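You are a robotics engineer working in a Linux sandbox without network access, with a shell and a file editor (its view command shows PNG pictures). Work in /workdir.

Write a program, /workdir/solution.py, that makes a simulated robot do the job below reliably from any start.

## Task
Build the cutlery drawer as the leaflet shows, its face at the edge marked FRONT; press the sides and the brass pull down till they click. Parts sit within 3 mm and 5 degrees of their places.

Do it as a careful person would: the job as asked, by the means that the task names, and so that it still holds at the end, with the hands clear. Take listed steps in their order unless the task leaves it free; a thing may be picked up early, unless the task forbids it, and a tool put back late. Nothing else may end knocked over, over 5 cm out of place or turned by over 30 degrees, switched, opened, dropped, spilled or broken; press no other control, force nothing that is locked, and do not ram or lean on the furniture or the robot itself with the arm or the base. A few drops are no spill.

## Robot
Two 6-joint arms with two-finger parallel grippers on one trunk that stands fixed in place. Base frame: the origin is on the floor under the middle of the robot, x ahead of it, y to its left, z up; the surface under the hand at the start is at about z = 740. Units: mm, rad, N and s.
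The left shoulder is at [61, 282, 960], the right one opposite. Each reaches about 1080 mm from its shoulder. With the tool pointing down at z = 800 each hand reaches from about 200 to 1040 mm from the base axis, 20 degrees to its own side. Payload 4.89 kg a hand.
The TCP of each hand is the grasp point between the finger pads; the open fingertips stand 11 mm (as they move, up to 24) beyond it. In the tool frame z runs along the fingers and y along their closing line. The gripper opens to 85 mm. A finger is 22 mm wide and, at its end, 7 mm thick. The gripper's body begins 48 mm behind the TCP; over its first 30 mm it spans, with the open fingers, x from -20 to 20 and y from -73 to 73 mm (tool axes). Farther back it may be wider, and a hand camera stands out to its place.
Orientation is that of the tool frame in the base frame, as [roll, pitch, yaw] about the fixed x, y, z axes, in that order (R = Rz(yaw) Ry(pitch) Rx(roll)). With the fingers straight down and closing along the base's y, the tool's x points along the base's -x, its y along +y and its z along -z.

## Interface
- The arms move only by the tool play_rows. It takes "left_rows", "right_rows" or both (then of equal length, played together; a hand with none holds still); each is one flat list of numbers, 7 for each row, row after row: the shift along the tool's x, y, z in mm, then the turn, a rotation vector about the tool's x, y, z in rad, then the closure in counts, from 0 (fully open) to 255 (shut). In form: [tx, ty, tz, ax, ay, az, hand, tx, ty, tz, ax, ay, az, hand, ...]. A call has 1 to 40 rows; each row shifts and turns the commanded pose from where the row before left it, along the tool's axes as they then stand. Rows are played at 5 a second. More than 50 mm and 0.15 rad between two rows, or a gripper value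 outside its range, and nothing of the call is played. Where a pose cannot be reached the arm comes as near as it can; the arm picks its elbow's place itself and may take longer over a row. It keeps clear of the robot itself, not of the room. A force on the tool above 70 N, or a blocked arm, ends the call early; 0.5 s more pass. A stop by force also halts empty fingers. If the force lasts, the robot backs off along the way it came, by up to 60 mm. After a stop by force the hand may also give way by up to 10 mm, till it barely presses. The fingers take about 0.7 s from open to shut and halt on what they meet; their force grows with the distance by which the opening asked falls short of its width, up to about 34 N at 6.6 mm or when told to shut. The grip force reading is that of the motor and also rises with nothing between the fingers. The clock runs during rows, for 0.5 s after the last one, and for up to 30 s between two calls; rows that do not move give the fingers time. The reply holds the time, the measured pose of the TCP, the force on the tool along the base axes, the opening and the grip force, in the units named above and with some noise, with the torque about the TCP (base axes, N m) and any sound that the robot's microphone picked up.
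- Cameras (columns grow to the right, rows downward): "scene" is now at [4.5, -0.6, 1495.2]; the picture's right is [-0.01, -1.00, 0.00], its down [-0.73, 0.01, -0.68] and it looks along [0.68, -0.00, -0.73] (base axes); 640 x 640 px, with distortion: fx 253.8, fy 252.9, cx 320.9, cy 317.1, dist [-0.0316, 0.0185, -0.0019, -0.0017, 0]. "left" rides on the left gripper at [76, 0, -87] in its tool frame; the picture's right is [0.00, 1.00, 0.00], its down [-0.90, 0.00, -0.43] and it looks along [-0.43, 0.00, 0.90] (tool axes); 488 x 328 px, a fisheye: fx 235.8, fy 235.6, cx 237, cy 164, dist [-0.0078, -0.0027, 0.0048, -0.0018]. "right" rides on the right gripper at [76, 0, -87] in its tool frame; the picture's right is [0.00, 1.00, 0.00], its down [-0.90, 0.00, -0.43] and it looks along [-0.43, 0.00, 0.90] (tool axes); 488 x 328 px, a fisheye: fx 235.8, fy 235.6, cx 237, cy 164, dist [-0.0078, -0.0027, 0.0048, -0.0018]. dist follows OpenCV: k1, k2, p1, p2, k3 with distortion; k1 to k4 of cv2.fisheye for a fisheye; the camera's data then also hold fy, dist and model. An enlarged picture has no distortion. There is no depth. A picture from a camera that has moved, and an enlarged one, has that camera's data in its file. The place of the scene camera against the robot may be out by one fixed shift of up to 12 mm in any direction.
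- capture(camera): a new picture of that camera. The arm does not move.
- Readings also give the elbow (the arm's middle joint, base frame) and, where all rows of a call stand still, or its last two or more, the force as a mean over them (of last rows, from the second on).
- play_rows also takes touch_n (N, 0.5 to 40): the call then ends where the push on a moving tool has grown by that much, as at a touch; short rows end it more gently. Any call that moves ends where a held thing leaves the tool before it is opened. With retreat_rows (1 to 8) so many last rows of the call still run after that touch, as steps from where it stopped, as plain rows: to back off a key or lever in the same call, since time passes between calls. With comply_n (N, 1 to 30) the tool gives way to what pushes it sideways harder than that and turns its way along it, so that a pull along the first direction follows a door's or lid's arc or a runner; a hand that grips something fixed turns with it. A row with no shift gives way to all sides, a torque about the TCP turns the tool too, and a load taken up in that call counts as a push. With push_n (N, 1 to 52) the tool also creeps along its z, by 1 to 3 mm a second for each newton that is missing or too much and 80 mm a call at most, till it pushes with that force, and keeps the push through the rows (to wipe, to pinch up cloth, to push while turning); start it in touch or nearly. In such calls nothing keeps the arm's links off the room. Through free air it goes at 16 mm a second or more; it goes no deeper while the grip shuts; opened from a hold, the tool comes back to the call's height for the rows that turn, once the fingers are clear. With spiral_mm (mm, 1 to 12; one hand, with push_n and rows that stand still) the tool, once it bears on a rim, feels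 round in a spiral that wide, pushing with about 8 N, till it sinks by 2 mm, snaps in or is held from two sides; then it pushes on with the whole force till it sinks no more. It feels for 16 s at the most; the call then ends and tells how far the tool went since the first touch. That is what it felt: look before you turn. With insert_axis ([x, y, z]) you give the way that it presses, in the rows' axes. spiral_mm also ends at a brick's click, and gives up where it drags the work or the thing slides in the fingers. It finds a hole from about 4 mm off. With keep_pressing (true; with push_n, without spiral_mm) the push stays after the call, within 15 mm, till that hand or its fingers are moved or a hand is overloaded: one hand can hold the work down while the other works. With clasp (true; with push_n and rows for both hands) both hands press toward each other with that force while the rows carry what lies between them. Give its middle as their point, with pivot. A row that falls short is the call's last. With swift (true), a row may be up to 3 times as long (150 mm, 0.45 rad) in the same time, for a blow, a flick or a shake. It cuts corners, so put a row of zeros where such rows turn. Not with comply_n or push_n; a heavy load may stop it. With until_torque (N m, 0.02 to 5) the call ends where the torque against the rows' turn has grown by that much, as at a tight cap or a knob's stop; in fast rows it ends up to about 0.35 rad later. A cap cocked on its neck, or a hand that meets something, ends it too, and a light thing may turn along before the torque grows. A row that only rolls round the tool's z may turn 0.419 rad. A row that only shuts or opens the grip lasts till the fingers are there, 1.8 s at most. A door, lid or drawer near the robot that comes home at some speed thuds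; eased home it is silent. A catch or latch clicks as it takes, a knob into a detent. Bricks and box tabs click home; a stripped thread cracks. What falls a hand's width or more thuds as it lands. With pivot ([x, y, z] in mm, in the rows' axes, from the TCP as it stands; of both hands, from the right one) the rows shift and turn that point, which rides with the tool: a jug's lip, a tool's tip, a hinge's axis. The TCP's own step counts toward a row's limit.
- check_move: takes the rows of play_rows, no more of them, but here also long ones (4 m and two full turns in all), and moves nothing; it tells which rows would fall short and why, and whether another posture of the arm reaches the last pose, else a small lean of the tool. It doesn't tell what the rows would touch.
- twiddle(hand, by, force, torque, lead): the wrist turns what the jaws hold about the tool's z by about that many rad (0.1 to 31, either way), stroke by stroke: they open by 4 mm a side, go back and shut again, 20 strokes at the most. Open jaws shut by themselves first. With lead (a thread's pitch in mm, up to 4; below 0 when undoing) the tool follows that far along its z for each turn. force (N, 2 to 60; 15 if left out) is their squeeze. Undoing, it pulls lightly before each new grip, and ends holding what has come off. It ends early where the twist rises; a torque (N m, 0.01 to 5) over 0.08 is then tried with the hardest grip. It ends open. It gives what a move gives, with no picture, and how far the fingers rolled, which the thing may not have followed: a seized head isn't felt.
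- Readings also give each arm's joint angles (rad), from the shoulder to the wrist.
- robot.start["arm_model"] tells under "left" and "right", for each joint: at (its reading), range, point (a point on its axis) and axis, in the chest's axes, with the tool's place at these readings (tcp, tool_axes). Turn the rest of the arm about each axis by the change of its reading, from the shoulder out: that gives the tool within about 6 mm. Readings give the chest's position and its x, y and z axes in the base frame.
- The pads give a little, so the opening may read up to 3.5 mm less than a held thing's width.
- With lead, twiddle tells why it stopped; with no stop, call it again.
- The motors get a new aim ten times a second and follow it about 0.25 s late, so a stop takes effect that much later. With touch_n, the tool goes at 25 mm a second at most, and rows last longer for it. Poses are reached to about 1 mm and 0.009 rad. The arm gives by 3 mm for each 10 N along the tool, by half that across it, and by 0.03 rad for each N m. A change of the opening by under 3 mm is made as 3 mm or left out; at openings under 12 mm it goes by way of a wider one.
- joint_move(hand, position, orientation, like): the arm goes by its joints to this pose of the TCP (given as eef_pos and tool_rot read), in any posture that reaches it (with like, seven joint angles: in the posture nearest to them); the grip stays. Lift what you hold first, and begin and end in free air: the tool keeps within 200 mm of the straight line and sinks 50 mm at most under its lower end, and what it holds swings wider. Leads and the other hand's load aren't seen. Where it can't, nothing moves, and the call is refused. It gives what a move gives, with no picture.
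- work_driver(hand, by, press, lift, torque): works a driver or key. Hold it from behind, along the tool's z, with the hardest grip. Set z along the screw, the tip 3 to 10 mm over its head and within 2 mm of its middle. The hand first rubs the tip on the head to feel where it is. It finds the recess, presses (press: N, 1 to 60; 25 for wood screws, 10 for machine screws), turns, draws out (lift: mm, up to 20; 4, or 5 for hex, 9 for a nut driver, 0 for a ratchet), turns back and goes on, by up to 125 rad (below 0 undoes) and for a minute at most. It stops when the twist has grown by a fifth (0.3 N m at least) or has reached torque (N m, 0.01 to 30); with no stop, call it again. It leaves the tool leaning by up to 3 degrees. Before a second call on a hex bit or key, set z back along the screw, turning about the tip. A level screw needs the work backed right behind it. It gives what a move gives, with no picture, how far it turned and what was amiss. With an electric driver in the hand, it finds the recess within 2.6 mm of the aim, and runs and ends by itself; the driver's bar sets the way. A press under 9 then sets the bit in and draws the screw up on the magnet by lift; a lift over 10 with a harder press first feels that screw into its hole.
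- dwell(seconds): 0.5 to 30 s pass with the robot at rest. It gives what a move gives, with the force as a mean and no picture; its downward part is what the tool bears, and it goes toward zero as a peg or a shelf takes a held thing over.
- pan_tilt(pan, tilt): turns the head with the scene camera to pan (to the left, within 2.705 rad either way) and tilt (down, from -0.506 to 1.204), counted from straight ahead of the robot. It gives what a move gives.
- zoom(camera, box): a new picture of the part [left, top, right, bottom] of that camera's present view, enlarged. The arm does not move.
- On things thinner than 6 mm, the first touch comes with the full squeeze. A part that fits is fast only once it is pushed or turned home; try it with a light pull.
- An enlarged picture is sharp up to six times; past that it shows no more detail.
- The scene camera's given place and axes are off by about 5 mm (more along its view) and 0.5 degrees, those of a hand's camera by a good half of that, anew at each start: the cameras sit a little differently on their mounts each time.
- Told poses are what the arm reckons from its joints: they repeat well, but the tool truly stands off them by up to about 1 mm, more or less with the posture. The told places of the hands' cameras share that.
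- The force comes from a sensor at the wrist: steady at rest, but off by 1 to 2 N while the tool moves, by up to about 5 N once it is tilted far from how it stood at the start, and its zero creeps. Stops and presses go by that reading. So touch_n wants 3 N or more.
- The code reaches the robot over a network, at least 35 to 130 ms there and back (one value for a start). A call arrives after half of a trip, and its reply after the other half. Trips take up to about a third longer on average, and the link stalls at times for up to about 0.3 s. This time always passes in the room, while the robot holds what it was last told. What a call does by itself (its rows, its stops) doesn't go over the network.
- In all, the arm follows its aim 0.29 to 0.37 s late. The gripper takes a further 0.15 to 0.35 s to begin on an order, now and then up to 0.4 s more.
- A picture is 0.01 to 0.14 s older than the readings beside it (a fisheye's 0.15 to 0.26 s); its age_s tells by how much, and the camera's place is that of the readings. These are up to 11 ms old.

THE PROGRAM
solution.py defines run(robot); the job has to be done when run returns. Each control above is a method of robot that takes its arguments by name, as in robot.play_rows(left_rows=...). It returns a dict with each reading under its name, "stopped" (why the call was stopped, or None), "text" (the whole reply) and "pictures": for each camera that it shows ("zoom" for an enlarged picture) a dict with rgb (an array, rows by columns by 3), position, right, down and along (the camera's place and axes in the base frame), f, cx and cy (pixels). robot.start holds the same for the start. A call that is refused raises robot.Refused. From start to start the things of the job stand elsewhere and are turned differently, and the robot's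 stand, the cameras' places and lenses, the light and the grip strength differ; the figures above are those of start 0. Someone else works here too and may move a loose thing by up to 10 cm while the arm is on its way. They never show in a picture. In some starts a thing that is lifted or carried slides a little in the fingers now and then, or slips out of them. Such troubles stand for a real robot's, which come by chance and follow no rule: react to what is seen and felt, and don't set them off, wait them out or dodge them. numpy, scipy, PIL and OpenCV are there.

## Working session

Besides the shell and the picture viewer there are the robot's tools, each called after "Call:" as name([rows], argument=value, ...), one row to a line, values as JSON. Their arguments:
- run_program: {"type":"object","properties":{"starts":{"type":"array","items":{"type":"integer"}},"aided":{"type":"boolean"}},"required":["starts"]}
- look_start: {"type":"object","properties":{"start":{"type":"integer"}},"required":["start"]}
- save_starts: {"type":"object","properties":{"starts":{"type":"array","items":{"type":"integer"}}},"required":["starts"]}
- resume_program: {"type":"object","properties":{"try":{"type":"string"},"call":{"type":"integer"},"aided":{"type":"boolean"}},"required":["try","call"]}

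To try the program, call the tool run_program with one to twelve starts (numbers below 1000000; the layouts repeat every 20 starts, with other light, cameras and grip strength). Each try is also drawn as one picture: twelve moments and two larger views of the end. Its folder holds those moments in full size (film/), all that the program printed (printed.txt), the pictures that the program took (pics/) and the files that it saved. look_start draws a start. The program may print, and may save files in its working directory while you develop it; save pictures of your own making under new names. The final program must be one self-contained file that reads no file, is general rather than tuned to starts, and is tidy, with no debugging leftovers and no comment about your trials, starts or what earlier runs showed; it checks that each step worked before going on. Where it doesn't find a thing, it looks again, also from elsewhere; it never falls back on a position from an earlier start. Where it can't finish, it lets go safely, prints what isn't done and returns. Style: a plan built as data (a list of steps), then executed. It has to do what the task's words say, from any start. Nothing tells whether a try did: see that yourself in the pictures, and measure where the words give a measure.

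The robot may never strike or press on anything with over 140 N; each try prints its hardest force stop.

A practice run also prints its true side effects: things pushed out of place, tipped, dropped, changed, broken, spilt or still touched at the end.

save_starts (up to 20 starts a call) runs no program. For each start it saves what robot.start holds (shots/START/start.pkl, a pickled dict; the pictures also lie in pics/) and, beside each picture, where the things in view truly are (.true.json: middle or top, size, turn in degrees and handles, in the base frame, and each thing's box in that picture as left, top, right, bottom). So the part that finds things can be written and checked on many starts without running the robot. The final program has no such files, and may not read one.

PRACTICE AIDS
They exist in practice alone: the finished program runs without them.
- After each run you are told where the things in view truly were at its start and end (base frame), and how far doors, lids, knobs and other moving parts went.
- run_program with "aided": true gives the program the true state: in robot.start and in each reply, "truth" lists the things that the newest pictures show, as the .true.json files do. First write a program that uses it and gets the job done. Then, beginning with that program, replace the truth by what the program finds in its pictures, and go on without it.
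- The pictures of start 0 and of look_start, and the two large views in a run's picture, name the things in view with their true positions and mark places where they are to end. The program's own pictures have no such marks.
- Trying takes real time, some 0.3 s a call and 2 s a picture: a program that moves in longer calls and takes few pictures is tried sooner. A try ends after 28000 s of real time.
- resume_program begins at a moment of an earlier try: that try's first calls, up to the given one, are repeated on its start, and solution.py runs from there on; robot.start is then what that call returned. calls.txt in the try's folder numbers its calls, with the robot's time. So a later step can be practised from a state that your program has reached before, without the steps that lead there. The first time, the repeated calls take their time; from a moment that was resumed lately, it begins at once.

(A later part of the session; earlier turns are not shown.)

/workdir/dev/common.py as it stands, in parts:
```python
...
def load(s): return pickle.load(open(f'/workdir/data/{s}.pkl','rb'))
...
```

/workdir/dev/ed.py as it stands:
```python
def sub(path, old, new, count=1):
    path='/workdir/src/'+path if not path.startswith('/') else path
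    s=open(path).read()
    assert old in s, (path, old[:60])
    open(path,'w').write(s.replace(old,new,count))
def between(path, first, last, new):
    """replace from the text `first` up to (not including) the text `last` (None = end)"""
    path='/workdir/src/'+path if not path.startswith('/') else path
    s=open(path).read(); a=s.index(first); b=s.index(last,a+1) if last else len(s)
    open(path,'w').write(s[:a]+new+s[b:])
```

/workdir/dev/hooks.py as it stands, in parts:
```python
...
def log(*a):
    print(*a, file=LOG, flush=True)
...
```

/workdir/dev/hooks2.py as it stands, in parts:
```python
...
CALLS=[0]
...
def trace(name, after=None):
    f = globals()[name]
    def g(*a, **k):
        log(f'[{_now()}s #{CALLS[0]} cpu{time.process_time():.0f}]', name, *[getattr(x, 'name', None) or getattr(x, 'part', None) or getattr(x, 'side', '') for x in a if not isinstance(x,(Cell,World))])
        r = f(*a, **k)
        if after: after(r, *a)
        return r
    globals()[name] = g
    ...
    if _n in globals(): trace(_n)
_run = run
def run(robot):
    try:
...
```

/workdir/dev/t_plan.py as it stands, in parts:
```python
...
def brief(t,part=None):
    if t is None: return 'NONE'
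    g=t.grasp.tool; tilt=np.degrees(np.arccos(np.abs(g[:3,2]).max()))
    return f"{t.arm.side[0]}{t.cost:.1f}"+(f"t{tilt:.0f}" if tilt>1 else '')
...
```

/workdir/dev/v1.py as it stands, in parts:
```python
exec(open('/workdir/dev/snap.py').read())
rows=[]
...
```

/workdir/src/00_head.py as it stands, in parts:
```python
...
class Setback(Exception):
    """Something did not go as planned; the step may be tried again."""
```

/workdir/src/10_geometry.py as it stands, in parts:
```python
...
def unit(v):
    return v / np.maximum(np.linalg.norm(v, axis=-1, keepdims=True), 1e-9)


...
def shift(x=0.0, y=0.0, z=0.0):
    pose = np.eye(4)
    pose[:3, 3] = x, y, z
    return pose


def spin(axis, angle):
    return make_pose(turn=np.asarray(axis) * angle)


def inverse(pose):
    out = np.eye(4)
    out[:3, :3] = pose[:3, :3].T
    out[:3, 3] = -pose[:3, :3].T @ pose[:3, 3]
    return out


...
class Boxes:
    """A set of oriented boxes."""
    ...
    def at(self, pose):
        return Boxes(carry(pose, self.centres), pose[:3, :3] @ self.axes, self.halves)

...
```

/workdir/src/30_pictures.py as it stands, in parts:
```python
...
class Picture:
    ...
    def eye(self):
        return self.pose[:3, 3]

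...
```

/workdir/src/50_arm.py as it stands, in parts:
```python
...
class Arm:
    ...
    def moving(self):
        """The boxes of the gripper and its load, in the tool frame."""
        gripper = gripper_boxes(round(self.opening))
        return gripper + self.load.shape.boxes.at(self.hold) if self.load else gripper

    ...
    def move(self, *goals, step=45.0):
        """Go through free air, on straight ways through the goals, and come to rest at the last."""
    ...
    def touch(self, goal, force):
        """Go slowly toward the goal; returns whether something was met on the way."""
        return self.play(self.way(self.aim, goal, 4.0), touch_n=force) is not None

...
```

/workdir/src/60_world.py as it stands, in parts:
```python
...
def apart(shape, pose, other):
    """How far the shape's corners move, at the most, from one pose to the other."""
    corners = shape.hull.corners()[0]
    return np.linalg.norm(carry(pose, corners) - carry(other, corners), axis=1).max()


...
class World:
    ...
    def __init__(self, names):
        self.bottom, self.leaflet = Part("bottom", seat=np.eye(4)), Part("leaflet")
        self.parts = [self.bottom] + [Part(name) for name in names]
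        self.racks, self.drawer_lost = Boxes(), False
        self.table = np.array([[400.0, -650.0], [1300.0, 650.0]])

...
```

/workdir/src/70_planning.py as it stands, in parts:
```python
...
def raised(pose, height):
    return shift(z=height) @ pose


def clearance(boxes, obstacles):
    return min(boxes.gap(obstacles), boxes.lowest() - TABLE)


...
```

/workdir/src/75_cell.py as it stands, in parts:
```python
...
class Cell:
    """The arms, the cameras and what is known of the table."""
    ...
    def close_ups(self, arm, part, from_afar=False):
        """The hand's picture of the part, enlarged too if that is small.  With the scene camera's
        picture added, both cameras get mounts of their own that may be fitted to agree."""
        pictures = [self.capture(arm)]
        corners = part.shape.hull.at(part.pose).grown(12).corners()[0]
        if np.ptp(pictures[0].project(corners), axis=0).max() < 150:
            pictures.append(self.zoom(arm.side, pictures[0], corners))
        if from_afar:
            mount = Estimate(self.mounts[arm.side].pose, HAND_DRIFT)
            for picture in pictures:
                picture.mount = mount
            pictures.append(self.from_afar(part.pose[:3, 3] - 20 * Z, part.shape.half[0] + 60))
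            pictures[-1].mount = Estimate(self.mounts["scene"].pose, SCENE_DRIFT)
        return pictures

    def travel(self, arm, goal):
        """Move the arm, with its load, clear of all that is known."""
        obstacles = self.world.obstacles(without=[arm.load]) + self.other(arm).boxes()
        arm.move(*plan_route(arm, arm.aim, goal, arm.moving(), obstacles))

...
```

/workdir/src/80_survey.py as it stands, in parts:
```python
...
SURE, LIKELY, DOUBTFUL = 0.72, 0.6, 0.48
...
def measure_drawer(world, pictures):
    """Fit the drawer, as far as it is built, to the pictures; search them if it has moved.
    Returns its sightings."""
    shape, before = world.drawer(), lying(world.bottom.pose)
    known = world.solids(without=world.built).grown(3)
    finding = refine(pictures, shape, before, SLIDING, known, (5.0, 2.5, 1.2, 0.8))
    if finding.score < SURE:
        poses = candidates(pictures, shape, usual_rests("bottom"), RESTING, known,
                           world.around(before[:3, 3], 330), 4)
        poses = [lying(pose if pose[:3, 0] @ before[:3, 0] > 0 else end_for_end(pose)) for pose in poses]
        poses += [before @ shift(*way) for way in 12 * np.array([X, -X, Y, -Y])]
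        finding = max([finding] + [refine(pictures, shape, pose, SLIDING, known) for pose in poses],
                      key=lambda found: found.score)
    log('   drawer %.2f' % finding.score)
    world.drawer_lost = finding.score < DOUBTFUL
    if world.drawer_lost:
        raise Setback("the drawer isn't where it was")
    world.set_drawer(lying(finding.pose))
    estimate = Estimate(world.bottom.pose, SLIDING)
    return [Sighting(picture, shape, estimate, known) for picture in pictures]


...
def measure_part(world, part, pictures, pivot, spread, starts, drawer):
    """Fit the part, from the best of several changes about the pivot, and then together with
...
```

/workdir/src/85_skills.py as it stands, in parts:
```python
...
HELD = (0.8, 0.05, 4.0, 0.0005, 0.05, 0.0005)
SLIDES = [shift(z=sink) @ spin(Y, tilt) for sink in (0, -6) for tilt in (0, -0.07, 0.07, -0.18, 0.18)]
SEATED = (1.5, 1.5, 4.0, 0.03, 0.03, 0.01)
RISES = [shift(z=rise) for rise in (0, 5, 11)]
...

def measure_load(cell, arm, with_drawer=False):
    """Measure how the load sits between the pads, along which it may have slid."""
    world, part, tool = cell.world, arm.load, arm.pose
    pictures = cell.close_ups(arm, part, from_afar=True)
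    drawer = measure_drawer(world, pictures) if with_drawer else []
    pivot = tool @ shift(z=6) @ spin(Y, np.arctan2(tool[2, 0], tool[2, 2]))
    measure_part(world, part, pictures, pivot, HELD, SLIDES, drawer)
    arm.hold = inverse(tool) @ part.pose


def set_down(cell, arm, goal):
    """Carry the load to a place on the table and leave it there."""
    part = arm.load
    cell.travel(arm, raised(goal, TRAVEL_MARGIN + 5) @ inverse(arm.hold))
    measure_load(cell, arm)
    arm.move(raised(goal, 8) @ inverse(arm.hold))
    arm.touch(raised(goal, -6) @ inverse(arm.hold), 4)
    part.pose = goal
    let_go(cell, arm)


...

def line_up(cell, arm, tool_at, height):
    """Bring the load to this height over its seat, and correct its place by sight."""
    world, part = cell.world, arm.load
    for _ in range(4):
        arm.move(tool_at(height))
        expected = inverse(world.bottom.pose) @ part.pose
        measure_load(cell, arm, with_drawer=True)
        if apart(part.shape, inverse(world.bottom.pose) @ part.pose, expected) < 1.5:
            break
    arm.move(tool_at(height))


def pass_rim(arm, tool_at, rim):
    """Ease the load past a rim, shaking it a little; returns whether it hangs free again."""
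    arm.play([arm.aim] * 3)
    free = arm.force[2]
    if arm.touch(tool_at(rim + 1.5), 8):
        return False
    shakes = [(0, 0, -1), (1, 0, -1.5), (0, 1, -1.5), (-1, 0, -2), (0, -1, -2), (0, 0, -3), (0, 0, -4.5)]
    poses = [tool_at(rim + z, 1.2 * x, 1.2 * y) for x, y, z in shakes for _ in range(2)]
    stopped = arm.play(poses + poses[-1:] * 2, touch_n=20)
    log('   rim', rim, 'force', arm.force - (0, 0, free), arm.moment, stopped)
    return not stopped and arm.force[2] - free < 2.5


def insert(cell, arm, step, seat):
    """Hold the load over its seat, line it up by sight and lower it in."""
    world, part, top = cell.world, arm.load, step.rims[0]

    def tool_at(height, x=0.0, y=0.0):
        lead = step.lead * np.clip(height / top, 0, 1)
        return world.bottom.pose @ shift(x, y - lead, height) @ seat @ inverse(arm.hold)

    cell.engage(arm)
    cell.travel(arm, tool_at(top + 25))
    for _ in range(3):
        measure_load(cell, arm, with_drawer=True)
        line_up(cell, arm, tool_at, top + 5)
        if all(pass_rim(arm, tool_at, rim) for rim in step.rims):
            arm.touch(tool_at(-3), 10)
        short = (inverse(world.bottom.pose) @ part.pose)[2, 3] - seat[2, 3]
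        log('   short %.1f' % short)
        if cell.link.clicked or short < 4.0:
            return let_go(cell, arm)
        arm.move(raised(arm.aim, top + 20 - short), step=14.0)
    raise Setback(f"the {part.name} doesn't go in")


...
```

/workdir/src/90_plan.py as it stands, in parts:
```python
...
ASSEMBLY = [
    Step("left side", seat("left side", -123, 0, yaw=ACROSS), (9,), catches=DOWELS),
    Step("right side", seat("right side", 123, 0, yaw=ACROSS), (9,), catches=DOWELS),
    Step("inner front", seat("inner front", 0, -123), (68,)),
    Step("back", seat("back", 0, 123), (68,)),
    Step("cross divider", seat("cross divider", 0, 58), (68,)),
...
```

View /workdir/pics/v.png

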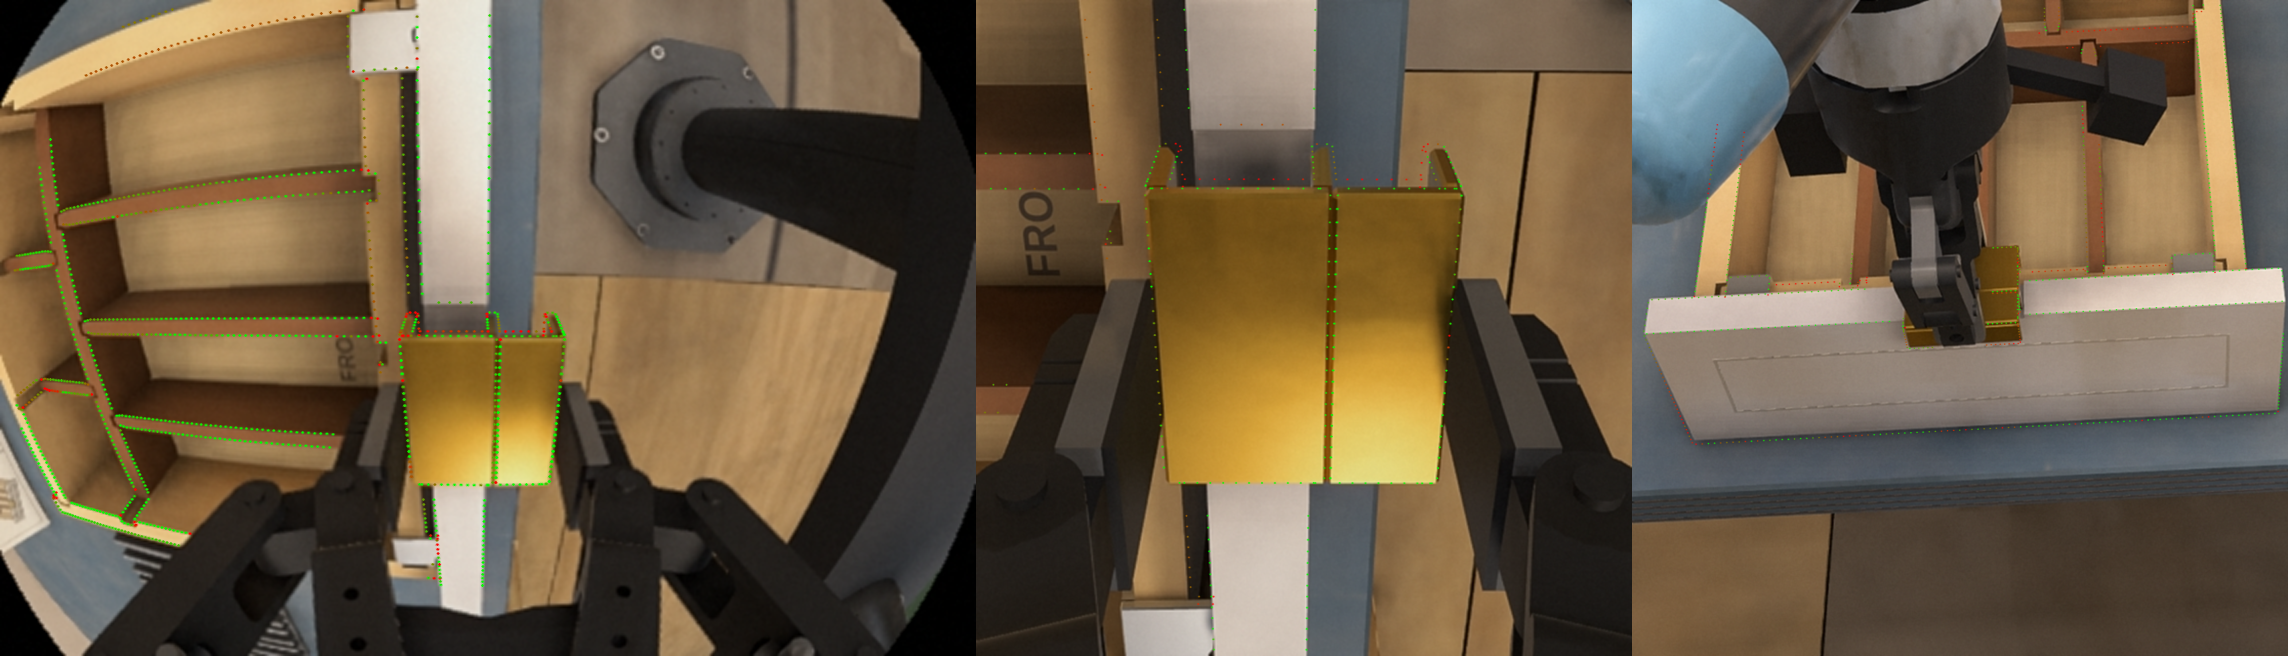

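```bash
cd /workdir; python3 - <<'E'
import sys; sys.path.insert(0,'/workdir/dev')
from ed import *
S='85_skills.py'
sub(S,'''SEATED = ''','''STILL_HELD = (0.4, 0.05, 0.6, 0.0005, 0.002, 0.0005)
SEATED = ''')
between(S,'def measure_load(','def set_down(','''def show_load(cell, arm):
    """If the scene camera sees a thin load edge on, turn it; returns whether it was turned."""
    place, obstacles = arm.load.pose[:3, 3], cell.world.obstacles(without=[arm.load])
    sight = unit(cell.overview.eye - place)
    if arm.grasp.width > 20 or abs(arm.aim[:3, 1] @ sight) > 0.4:
        return False
    for turn, inward in itertools.product((0.5, -0.5, 0.8, -0.8, 1.2, -1.2), (0, 40)):
        nearer = place + inward * unit((arm.base - place) * (1, 1, 0))
        pose = shift(*nearer) @ spin(Z, turn) @ shift(*-place) @ arm.aim
        posture = arm.posture(pose)
        if (abs(pose[:3, 1] @ sight) > 0.5 and clearance(arm.moving().at(pose), obstacles) > 12
                and posture.easy and abs(posture.turn - arm.posture(arm.aim).turn) < 2):
            cell.travel(arm, pose)
            return True
    return False


def measure_load(cell, arm, with_drawer=False, anew=True):
    """Measure how the load sits between the pads, along which it may have slid."""
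    world, part, tool = cell.world, arm.load, arm.pose
    pictures = cell.close_ups(arm, part, from_afar=True)
    drawer = measure_drawer(world, pictures) if with_drawer else []
    pivot = tool @ shift(z=6) @ spin(Y, np.arctan2(tool[2, 0], tool[2, 2]))
    spread, starts = (HELD, SLIDES) if anew else (STILL_HELD, [np.eye(4)])
    measure_part(world, part, pictures, pivot, spread, starts, drawer)
    arm.hold = inverse(tool) @ part.pose


''')
sub(S,'''    measure_load(cell, arm)
    arm.move(raised(goal, 8) @ inverse(arm.hold))
''','''    show_load(cell, arm)
    measure_load(cell, arm)
    cell.travel(arm, raised(goal, 8) @ inverse(arm.hold))
''')
between(S,'def line_up(','def pass_rim(','''def line_up(cell, arm, tool_at, height):
    """Bring the load to this height over its seat, and correct its place by sight."""
    world, part = cell.world, arm.load
    cell.travel(arm, tool_at(height + 20))
    edge_on = show_load(cell, arm)
    measure_load(cell, arm, with_drawer=True)
    if edge_on:
        cell.travel(arm, tool_at(height + 20))
    for _ in range(4):
        arm.move(tool_at(height))
        expected = inverse(world.bottom.pose) @ part.pose
        measure_load(cell, arm, with_drawer=True, anew=not edge_on)
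        if apart(part.shape, inverse(world.bottom.pose) @ part.pose, expected) < 1.5:
            break
    arm.move(tool_at(height))


''')
sub(S,'''    cell.travel(arm, tool_at(top + 25))
    for _ in range(3):
        measure_load(cell, arm, with_drawer=True)
''','''    for _ in range(3):
''')
sub(S,'arm.touch(tool_at(-3), 10)','arm.touch(tool_at(-3), 20)')
sub(S,'''    raise Setback(f"the {part.name} doesn't go in")''','''    world.drawer_doubted = True
    raise Setback(f"the {part.name} doesn't go in")''')
sub('80_survey.py','world.drawer_lost = finding.score < DOUBTFUL\n    if world.drawer_lost','world.drawer_doubted = finding.score < 0.4\n    if world.drawer_doubted')
sub('60_world.py','drawer_lost','drawer_doubted'); sub('95_run.py','drawer_lost','drawer_doubted')
sub('75_cell.py','.max() < 150','.max() < 220')
sub('/workdir/dev/hooks2.py','''_run = run
''','''def _state(cell):
    w = cell.world
    return dict(parts=[(p.pose, p.seat, p.last_pose) for p in w.parts + [w.leaflet]], racks=(w.racks.centres, w.racks.axes, w.racks.halves), table=w.table,
        mounts={k: m.pose for k, m in cell.mounts.items()}, closures=[a.closure for a in cell.arms], aims=[a.aim for a in cell.arms], start=START[0])
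START = []
_persist = persist
def persist(cell, action, *a):
    index = next((i for i, p in enumerate(PLAN) if p[1] is action and p[2:] == a), len(PLAN))
    log(f'STEP {index} #{CALLS[0]}', a[0].part if a else '')
    pickle.dump(dict(_state(cell), index=index, calls=CALLS[0]), open(f'state_{index:02d}.pkl', 'wb'))
    return _persist(cell, action, *a)
PLAN = [(n, globals()[f.__name__], *a) for n, f, *a in PLAN]
RESUME, STOP_AT = None, None
_run0 = run
def _run(robot):
    if not RESUME:
        START.append({k: v for k, v in robot.start.items() if k != 'truth'})
        return _run0(robot)
    s = pickle.load(open(f'/workdir/runs/{RESUME[0]}/state_{RESUME[1]:02d}.pkl', 'rb')); START.append(s['start'])
    now = dict(robot.start); robot.start = {**s['start'], **now, 'pictures': s['start']['pictures'], 'arm_model': s['start']['arm_model']}
    cell = Cell(robot, [st.part for st in ASSEMBLY]); w = cell.world; CALLS[0] = s['calls']
    for p, v in zip(w.parts + [w.leaflet], s['parts']): p.pose, p.seat, p.last_pose = v
    w.racks, w.table = Boxes(*s['racks']), s['table']
    for k, m in cell.mounts.items(): m.pose = m.prior = s['mounts'][k]
    for a, c, aim in zip(cell.arms, s['closures'], s['aims']): a.closure, a.aim = c, aim
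    for _, action, *a in PLAN[s['index']:STOP_AT]:
        if persist(cell, action, *a): break
''')
sub('/workdir/dev/hooks2.py',"    f = globals()[name]\n","    f = globals()[name]\n    @__import__('functools').wraps(f)\n")
E
cat > dev/brief.sh <<'E'
#!/bin/bash
# usage: brief.sh run_folder...  : one line a step
cd /workdir/runs
for r in "$@"; do echo "== $r $(tail -1 $r/log.txt | cut -c1-30)"; awk '/^STEP/{printf "| %s%s ", substr($4,1,2), substr($5,1,1)} /^   short/{printf "%s ",$2} /heard (snap|click)/{printf "snap "} /heard thud/{printf "THUD "} /SETBACK/{sub("SETBACK ","");printf "<%s> ",$0} /\] (find|hand_over|drag|set_down|press) /{printf "%s ",$4} /Traceback/{printf "EXC "} /force on the tool|blocked/{printf "FORCE "} END{print ""}' $r/log.txt | cut -c1-900; done
E
bash dev/build.sh dev/hooks.py dev/hooks2.py
```

```text
(no output)
```

Call:
run_program(starts=[50,51,61,69,73,66], aided=true)

```text
start 50: the program ran to its end; ended at 1006 s after 530 calls; force stops 0; side effects: dr till on the floor; picture: runs/016_start50/film.png
truly, at the start (base frame, mm): drawer bottom middle [736.0, 31.0, 746.0], turned 93.0 degrees; inner front middle [625.0, -295.0, 784.0], turned -90.0 degrees; drawer back middle [670.0, -295.0, 784.0], turned -90.0 degrees; cross divider middle [508.0, -86.0, 762.0], turned 63.0 degrees; long divider middle [715.0, 310.0, 772.0], turned 0.0 degrees; long divider middle [715.0, 348.0, 772.0], turned 0.0 degrees; long divider middle [715.0, 386.0, 772.0], turned 0.0 degrees; short divider middle [669.0, 424.0, 772.0], turned 0.0 degrees; short divider middle [761.0, 424.0, 772.0], turned 0.0 degrees; drawer face middle [732.0, -295.0, 797.0], turned -90.0 degrees; top till middle [864.0, -386.0, 751.0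], turned -105.0 degrees; left drawer side middle [715.0, 269.0, 779.0], turned -90.0 degrees; right drawer side middle [715.0, 225.0, 779.0], turned -90.0 degrees; edge pull middle [973.0, 335.0, 748.0], turned -147.0 degrees
truly, at the end (base frame, mm): drawer bottom middle [647.0, 14.0, 746.0], turned 93.0 degrees; inner front middle [771.0, 22.0, 786.0], turned 93.0 degrees; drawer back middle [525.0, 7.0, 786.0], turned 93.0 degrees; cross divider middle [590.0, 11.0, 774.0], turned 93.0 degrees; long divider middle [683.0, -41.0, 774.0], turned 3.0 degrees; long divider middle [677.0, 75.0, 774.0], turned 4.0 degrees; long divider middle [680.0, 17.0, 774.0], turned 3.0 degrees; short divider middle [560.0, -29.0, 774.0], turned 3.0 degrees; short divider middle [556.0, 48.0, 774.0], turned 3.0 degrees; drawer face middle [781.0, 22.0, 790.0], turned 93.0 degrees; top till middle [430.0, 127.0, 11.0], turned 118.0 degrees; left drawer side middle [655.0, -108.0, 783.0], turned 93.0 degrees; right drawer side middle [641.0, 137.0, 783.0], turned 93.0 degrees; edge pull middle [803.0, 24.0, 829.0], turned 93.0 degrees
Given up: the left hand has no clear way. Not done: building in the till.

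start 51: the program ran to its end; ended at 823 s after 517 calls; force stops 0; side effects: none; picture: runs/016_start51/film.png
truly, at the start (base frame, mm): drawer bottom middle [701.0, 65.0, 746.0], turned -83.0 degrees; inner front middle [625.0, -245.0, 784.0], turned -90.0 degrees; drawer back middle [670.0, -245.0, 784.0], turned -90.0 degrees; cross divider middle [516.0, -213.0, 762.0], turned -130.0 degrees; long divider middle [715.0, 360.0, 772.0], turned 0.0 degrees; long divider middle [715.0, 398.0, 772.0], turned 0.0 degrees; long divider middle [715.0, 436.0, 772.0], turned 0.0 degrees; short divider middle [669.0, 474.0, 772.0], turned 0.0 degrees; short divider middle [761.0, 474.0, 772.0], turned 0.0 degrees; drawer face middle [732.0, -245.0, 797.0], turned -90.0 degrees; top till middle [961.0, -244.0, 751.0], turned -86.0 degrees; left drawer side middle [715.0, 319.0, 779.0], turned -90.0 degrees; right drawer side middle [715.0, 275.0, 779.0], turned -90.0 degrees; edge pull middle [968.0, 450.0, 748.0], turned -26.0 degrees
truly, at the end (base frame, mm): drawer bottom middle [648.0, 67.0, 746.0], turned -82.0 degrees; inner front middle [526.0, 50.0, 786.0], turned -82.0 degrees; drawer back middle [770.0, 84.0, 786.0], turned -82.0 degrees; cross divider middle [705.0, 75.0, 774.0], turned -82.0 degrees; long divider middle [609.0, 121.0, 774.0], turned 8.0 degrees; long divider middle [624.0, 5.0, 774.0], turned 8.0 degrees; long divider middle [616.0, 63.0, 774.0], turned 8.0 degrees; short divider middle [743.0, 42.0, 774.0], turned 8.0 degrees; short divider middle [733.0, 118.0, 774.0], turned 8.0 degrees; drawer face middle [515.0, 49.0, 790.0], turned -82.0 degrees; top till middle [735.0, 79.0, 808.0], turned -82.0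 degrees; left drawer side middle [631.0, 189.0, 782.0], turned -82.0 degrees; right drawer side middle [664.0, -55.0, 782.0], turned -82.0 degrees; edge pull middle [494.0, 47.0, 829.0], turned -82.0 degrees

start 61: the program ran to its end; ended at 570 s after 328 calls; force stops 0; side effects: none; picture: runs/016_start61/film.png
truly, at the start (base frame, mm): drawer bottom middle [852.0, 54.0, 746.0], turned 90.0 degrees; inner front middle [775.0, -245.0, 784.0], turned -90.0 degrees; drawer back middle [820.0, -245.0, 784.0], turned -90.0 degrees; cross divider middle [660.0, -167.0, 762.0], turned -74.0 degrees; long divider middle [865.0, 360.0, 772.0], turned 0.0 degrees; long divider middle [865.0, 398.0, 772.0], turned 0.0 degrees; long divider middle [865.0, 436.0, 772.0], turned 0.0 degrees; short divider middle [819.0, 474.0, 772.0], turned 0.0 degrees; short divider middle [911.0, 474.0, 772.0], turned 0.0 degrees; drawer face middle [882.0, -245.0, 797.0], turned -90.0 degrees; top till middle [1107.0, -232.0, 751.0], turned 157.0 degrees; left drawer side middle [865.0, 319.0, 779.0], turned -90.0 degrees; right drawer side middle [865.0, 275.0, 779.0], turned -90.0 degrees; edge pull middle [1070.0, 344.0, 748.0], turned -2.0 degrees
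truly, at the end (base frame, mm): drawer bottom middle [742.0, 58.0, 746.0], turned 91.0 degrees; inner front middle [865.0, 61.0, 786.0], turned 91.0 degrees; drawer back middle [619.0, 56.0, 786.0], turned 91.0 degrees; cross divider middle [684.0, 57.0, 774.0], turned 91.0 degrees; long divider middle [776.0, 1.0, 774.0], turned 1.0 degrees; long divider middle [775.0, 59.0, 774.0], turned 2.0 degrees; long divider middle [774.0, 117.0, 774.0], turned 1.0 degrees; short divider middle [819.0, 474.0, 772.0], turned 0.0 degrees; short divider middle [911.0, 474.0, 772.0], turned 0.0 degrees; drawer face middle [882.0, -245.0, 797.0], turned -90.0 degrees; top till middle [1107.0, -232.0, 751.0], turned 157.0 degrees; left drawer side middle [745.0, -65.0, 782.0], turned 91.0 degrees; right drawer side middle [740.0, 181.0, 782.0], turned 91.0 degrees; edge pull middle [1070.0, 344.0, 748.0], turned -2.0 degrees
Given up: no hand can take the short divider to its seat. Not done: building in the short divider, building in the short divider, building in the face, building in the pull, building in the till.

start 69: the program ran to its end; ended at 88 s after 29 calls; force stops 0; side effects: none; picture: runs/016_start69/film.png
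truly, at the start (base frame, mm): drawer bottom middle [689.0, 104.0, 746.0], turned -94.0 degrees; inner front middle [625.0, -245.0, 784.0], turned -90.0 degrees; drawer back middle [670.0, -245.0, 784.0], turned -90.0 degrees; cross divider middle [692.0, 50.0, 774.0], turned 167.0 degrees; long divider middle [715.0, 360.0, 772.0], turned 0.0 degrees; long divider middle [715.0, 398.0, 772.0], turned 0.0 degrees; long divider middle [715.0, 436.0, 772.0], turned 0.0 degrees; short divider middle [669.0, 474.0, 772.0], turned 0.0 degrees; short divider middle [761.0, 474.0, 772.0], turned 0.0 degrees; drawer face middle [732.0, -245.0, 797.0], turned -90.0 degrees; top till middle [891.0, -259.0, 751.0], turned -109.0 degrees; left drawer side middle [715.0, 319.0, 779.0], turned -90.0 degrees; right drawer side middle [715.0, 275.0, 779.0], turned -90.0 degrees; edge pull middle [1008.0, 349.0, 748.0], turned 148.0 degrees
truly, at the end (base frame, mm): drawer bottom middle [689.0, 104.0, 746.0], turned -94.0 degrees; inner front middle [625.0, -245.0, 784.0], turned -90.0 degrees; drawer back middle [670.0, -245.0, 784.0], turned -90.0 degrees; cross divider middle [692.0, 50.0, 774.0], turned 167.0 degrees; long divider middle [715.0, 360.0, 772.0], turned 0.0 degrees; long divider middle [715.0, 398.0, 772.0], turned 0.0 degrees; long divider middle [715.0, 436.0, 772.0], turned 0.0 degrees; short divider middle [669.0, 474.0, 772.0], turned 0.0 degrees; short divider middle [761.0, 474.0, 772.0], turned 0.0 degrees; drawer face middle [732.0, -245.0, 797.0], turned -90.0 degrees; top till middle [891.0, -259.0, 751.0], turned -109.0 degrees; left drawer side middle [715.0, 319.0, 779.0], turned -90.0 degrees; right drawer side middle [715.0, 275.0, 779.0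], turned -90.0 degrees; edge pull middle [1008.0, 349.0, 748.0], turned 148.0 degrees
Given up: no hand reaches the place to press on. Not done: laying out the bottom, building in the left side, building in the right side, building in the inner front, building in the back, building in the cross divider, building in the long divider, building in the long divider, building in the long divider, building in the short divider, building in the short divider, building in the face, building in the pull, building in the till.

start 73: the program ran to its end; ended at 1032 s after 632 calls; force stops 0; side effects: none; picture: runs/016_start73/film.png
truly, at the start (base frame, mm): drawer bottom middle [804.0, -12.0, 746.0], turned 84.0 degrees; inner front middle [775.0, -345.0, 784.0], turned -90.0 degrees; drawer back middle [820.0, -345.0, 784.0], turned -90.0 degrees; cross divider middle [651.0, -299.0, 762.0], turned -62.0 degrees; long divider middle [865.0, 260.0, 772.0], turned 0.0 degrees; long divider middle [865.0, 298.0, 772.0], turned 0.0 degrees; long divider middle [865.0, 336.0, 772.0], turned 0.0 degrees; short divider middle [819.0, 374.0, 772.0], turned 0.0 degrees; short divider middle [911.0, 374.0, 772.0], turned 0.0 degrees; drawer face middle [882.0, -345.0, 797.0], turned -90.0 degrees; top till middle [1017.0, -411.0, 751.0], turned 64.0 degrees; left drawer side middle [865.0, 219.0, 779.0], turned -90.0 degrees; right drawer side middle [865.0, 175.0, 779.0], turned -90.0 degrees; edge pull middle [950.0, 460.0, 748.0], turned -65.0 degrees
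truly, at the end (base frame, mm): drawer bottom middle [749.0, -12.0, 746.0], turned 84.0 degrees; inner front middle [872.0, -26.0, 786.0], turned 84.0 degrees; drawer back middle [627.0, 2.0, 786.0], turned 84.0 degrees; cross divider middle [693.0, -5.0, 774.0], turned 84.0 degrees; long divider middle [782.0, -15.0, 774.0], turned -6.0 degrees; long divider middle [789.0, 42.0, 774.0], turned -6.0 degrees; long divider middle [776.0, -73.0, 774.0], turned -6.0 degrees; short divider middle [656.0, -41.0, 774.0], turned -6.0 degrees; short divider middle [665.0, 37.0, 774.0], turned -6.0 degrees; drawer face middle [883.0, -26.0, 790.0], turned 84.0 degrees; top till middle [670.0, -1.0, 808.0], turned 84.0 degrees; left drawer side middle [736.0, -134.0, 783.0], turned 83.0 degrees; right drawer side middle [764.0, 110.0, 783.0], turned 84.0 degrees; edge pull middle [904.0, -29.0, 829.0], turned 84.0 degrees
Given up: there was nothing to press on. Not done: building in the till.

start 66: the program ran to its end; ended at 863 s after 524 calls; force stops 0; side effects: none; picture: runs/016_start66/film.png
truly, at the start (base frame, mm): drawer bottom middle [772.0, -73.0, 746.0], turned -83.0 degrees; inner front middle [675.0, -395.0, 784.0], turned -90.0 degrees; drawer back middle [720.0, -395.0, 784.0], turned -90.0 degrees; cross divider middle [616.0, -174.0, 772.0], turned -145.0 degrees; long divider middle [765.0, 210.0, 772.0], turned 0.0 degrees; long divider middle [765.0, 248.0, 772.0], turned 0.0 degrees; long divider middle [765.0, 286.0, 772.0], turned 0.0 degrees; short divider middle [719.0, 324.0, 772.0], turned 0.0 degrees; short divider middle [811.0, 324.0, 772.0], turned 0.0 degrees; drawer face middle [782.0, -395.0, 797.0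], turned -90.0 degrees; top till middle [941.0, -440.0, 751.0], turned -94.0 degrees; left drawer side middle [765.0, 169.0, 779.0], turned -90.0 degrees; right drawer side middle [765.0, 125.0, 779.0], turned -90.0 degrees; edge pull middle [1011.0, 216.0, 748.0], turned 98.0 degrees
truly, at the end (base frame, mm): drawer bottom middle [682.0, -94.0, 746.0], turned -84.0 degrees; inner front middle [559.0, -108.0, 786.0], turned -84.0 degrees; drawer back middle [804.0, -80.0, 786.0], turned -84.0 degrees; cross divider middle [740.0, -87.0, 774.0], turned -84.0 degrees; long divider middle [649.0, -97.0, 774.0], turned 7.0 degrees; long divider middle [657.0, -155.0, 774.0], turned 7.0 degrees; long divider middle [644.0, -40.0, 774.0], turned 7.0 degrees; short divider middle [768.0, -45.0, 774.0], turned 7.0 degrees; short divider middle [777.0, -122.0, 774.0], turned 6.0 degrees; drawer face middle [549.0, -108.0, 790.0], turned -84.0 degrees; top till middle [770.0, -84.0, 808.0], turned -83.0 degrees; left drawer side middle [668.0, 29.0, 782.0], turned -84.0 degrees; right drawer side middle [695.0, -216.0, 782.0], turned -83.0 degrees; edge pull middle [528.0, -110.0, 829.0], turned -84.0 degrees
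```

```bash
cd /workdir; bash dev/brief.sh 016_start50 016_start51 016_start61 016_start69 016_start73 016_start66
```

```text
== 016_start50 end 1006 530 cpu 480.053835022
|  |  set_down drag | les 1.2 press snap | ris 0.9 press snap | inf -0.1 | ba -0.4 | crd -0.4 | lod -0.3 | lod -0.3 | lod -0.2 press | shd -1.0 | shd -0.7 | fa -1.0 | pu 0.5 press snap | ti <the right hand got no hold of the till> <the till isn't where it was> find hand_over <the left hand has no clear way> hand_over <the left hand has no clear way> hand_over <the left hand has no clear way> hand_over <the left hand has no clear way> hand_over <the left hand has no clear way> hand_over <the left hand has no clear way> hand_over <the left hand has no clear way> hand_over <the left hand has no clear way> hand_over <the left hand has no clear way> hand_over <the left hand has no clear way> |  THUD THUD 
== 016_start51 end 823 517 cpu 101.807868839
|  |  set_down drag | les 1.9 press snap | ris 2.1 press snap | inf 1.0 | ba 0.7 | crd 0.5 | lod 0.9 press press | lod 0.9 | lod -0.0 | shd -0.4 | shd 65.2 0.2 | fa -0.6 | pu 0.8 press snap | ti -0.5 |  
== 016_start61 end 570 328 cpu 154.545583971
|  |  set_down drag | les 1.5 press snap | ris 1.5 press snap | inf 65.5 -0.6 | ba -0.7 | crd -0.8 | lod -0.3 | lod -0.5 | lod 0.9 | shd <no hand can take the short divider to its seat> <no hand can take the short divider to its seat> <no hand can take the short divider to its seat> <no hand can take the short divider to its seat> <no hand can take the short divider to its seat> <no hand can take the short divider to its seat> <no hand can take the short divider to its seat> <no hand can take the short divider to its seat> <no hand can take the short divider to its seat> <no hand can take the short divider to its seat>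 <no hand can take the short divider to its seat> <no hand can take the short divider to its seat> |  
== 016_start69 end 88 29 cpu 622.181307195
|  |  drag <no hand reaches the place to press on> drag <no hand reaches the place to press on> drag <no hand reaches the place to press on> drag <no hand reaches the place to press on> drag <no hand reaches the place to press on> drag <no hand reaches the place to press on> drag <no hand reaches the place to press on> drag <no hand reaches the place to press on> drag <no hand reaches the place to press on> drag <no hand reaches the place to press on> drag <no hand reaches the place to press on> drag <no hand reaches the place to press on> |  
== 016_start73 end 1032 632 cpu 160.299874436
|  |  drag | les <the left side slipped out of the left hand> find hand_over 0.7 press snap | ris hand_over 1.8 press snap | inf -0.1 | ba -0.6 | crd <the cross divider isn't where it was> find 0.2 | lod -0.2 | lod 0.0 press press <the long divider doesn't go home> | lod 0.3 | shd -1.0 | shd -0.3 | fa -0.7 | pu set_down <the pull slipped out of the left hand> find -0.2 press snap | ti -0.1 press <there was nothing to press on> press <there was nothing to press on> press <there was nothing to press on> press <there was nothing to press on> press <there was nothing to press on> press <there was nothing to press on> press <there was nothing to press on> press <there was nothing to press on> press <there was nothing to press on> press <there was nothing to press on> press <there was nothing to press on> press <there was nothing to press on> |  
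== 016_start66 end 863 524 cpu 130.451190473
|  |  set_down drag | les 3.3 press snap | ris 1.2 press snap | inf -1.0 | ba 0.6 | crd -0.9 | lod -0.4 | lod -0.6 | lod 0.3 | shd 0.0 | shd 65.6 0.5 press | fa -0.2 | pu drag find -0.7 press snap | ti -0.5 |  
```

```bash
cd /workdir; cat > dev/lg.sh <<'E'
#!/bin/bash
# usage: lg.sh run step_index [lines]
awk "/^STEP $2 /{f=1} f" /workdir/runs/$1/log.txt | sed -E 's/np.float64//g; s/ +/ /g; s/\[ /[/g; s/-0\. /0 /g; s/ 0\. / 0 /g; s/ cpu[0-9]+//' | cut -c1-170 | head -${3:-40}
E
bash dev/lg.sh 016_start50 14 24; echo ...; bash dev/lg.sh 016_start50 15 24; grep -n "" runs/016_start50/calls.txt | sed -n '440,452p' | cut -c1-260
```

```text
STEP 14 #466 till
[784s #466] build_in till
[784s #466] pick till
 confirm [-0.6 0.6 -0.3 -0.8 2. 3.6] err [-1.2 -0.5 -0.2 1.9 0 5.2]
 confirm [0. 0 0 0 0 0.] err [-43.6 -37.6 -0.3 1.8 0 22.7]
SETBACK the right hand got no hold of the till
[804s #477] get_clear
[808s #479] build_in till
[808s #479] pick till
SETBACK the till isn't where it was
[809s #481] get_clear
[810s #482] build_in till
[810s #482] find till
 found [(0.09), (0.86), (0.91)]
 at [886.75 -436.04 751.57] up [0. 0.01 -1. ] err [-0.6 -1.5 0.6 -3134.8 -13.9 3.5]
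[812s #485] park till 
[812s #485] hand_over till 
[812s #485] pick till
 confirm [-0.1 1.1 0.4 6.6 -0.9 2.9] err [-0.5 -0.3 0.2 9.3 -3140.3 -0.3]
 confirm [0. 0.3 0.3 -1.2 -1.4 -0.1] err [-0.5 0 -0.1 -3140.2 -9.4 -0.2]
 part 0.52 [-1.3 0 0.5 0 -3. 0.2] err [-0.2 0.4 -0.8 -741.7 -1709.6 -1104.8]
SETBACK the left hand has no clear way
[864s #498] get_clear
[864s #498] build_in till
...
STEP 15 #525 
[990s #525] park till 
 call 527 play_rows | | heard thud
 call 528 play_rows | | heard thud
[1001s #528] get_clear
end 1006 530 cpu 480.053835022
440:440 752.0 s play_rows
441:441 753.1 s play_rows
442:442 753.2 s capture
443:443 753.3 s zoom
444:444 753.4 s zoom
445:445 756.8 s play_rows
446:446 756.9 s capture
447:447 757.0 s zoom
448:448 757.1 s zoom
449:449 760.6 s play_rows
450:450 762.0 s play_rows
451:451 762.9 s play_rows
452:452 766.9 s play_rows
```

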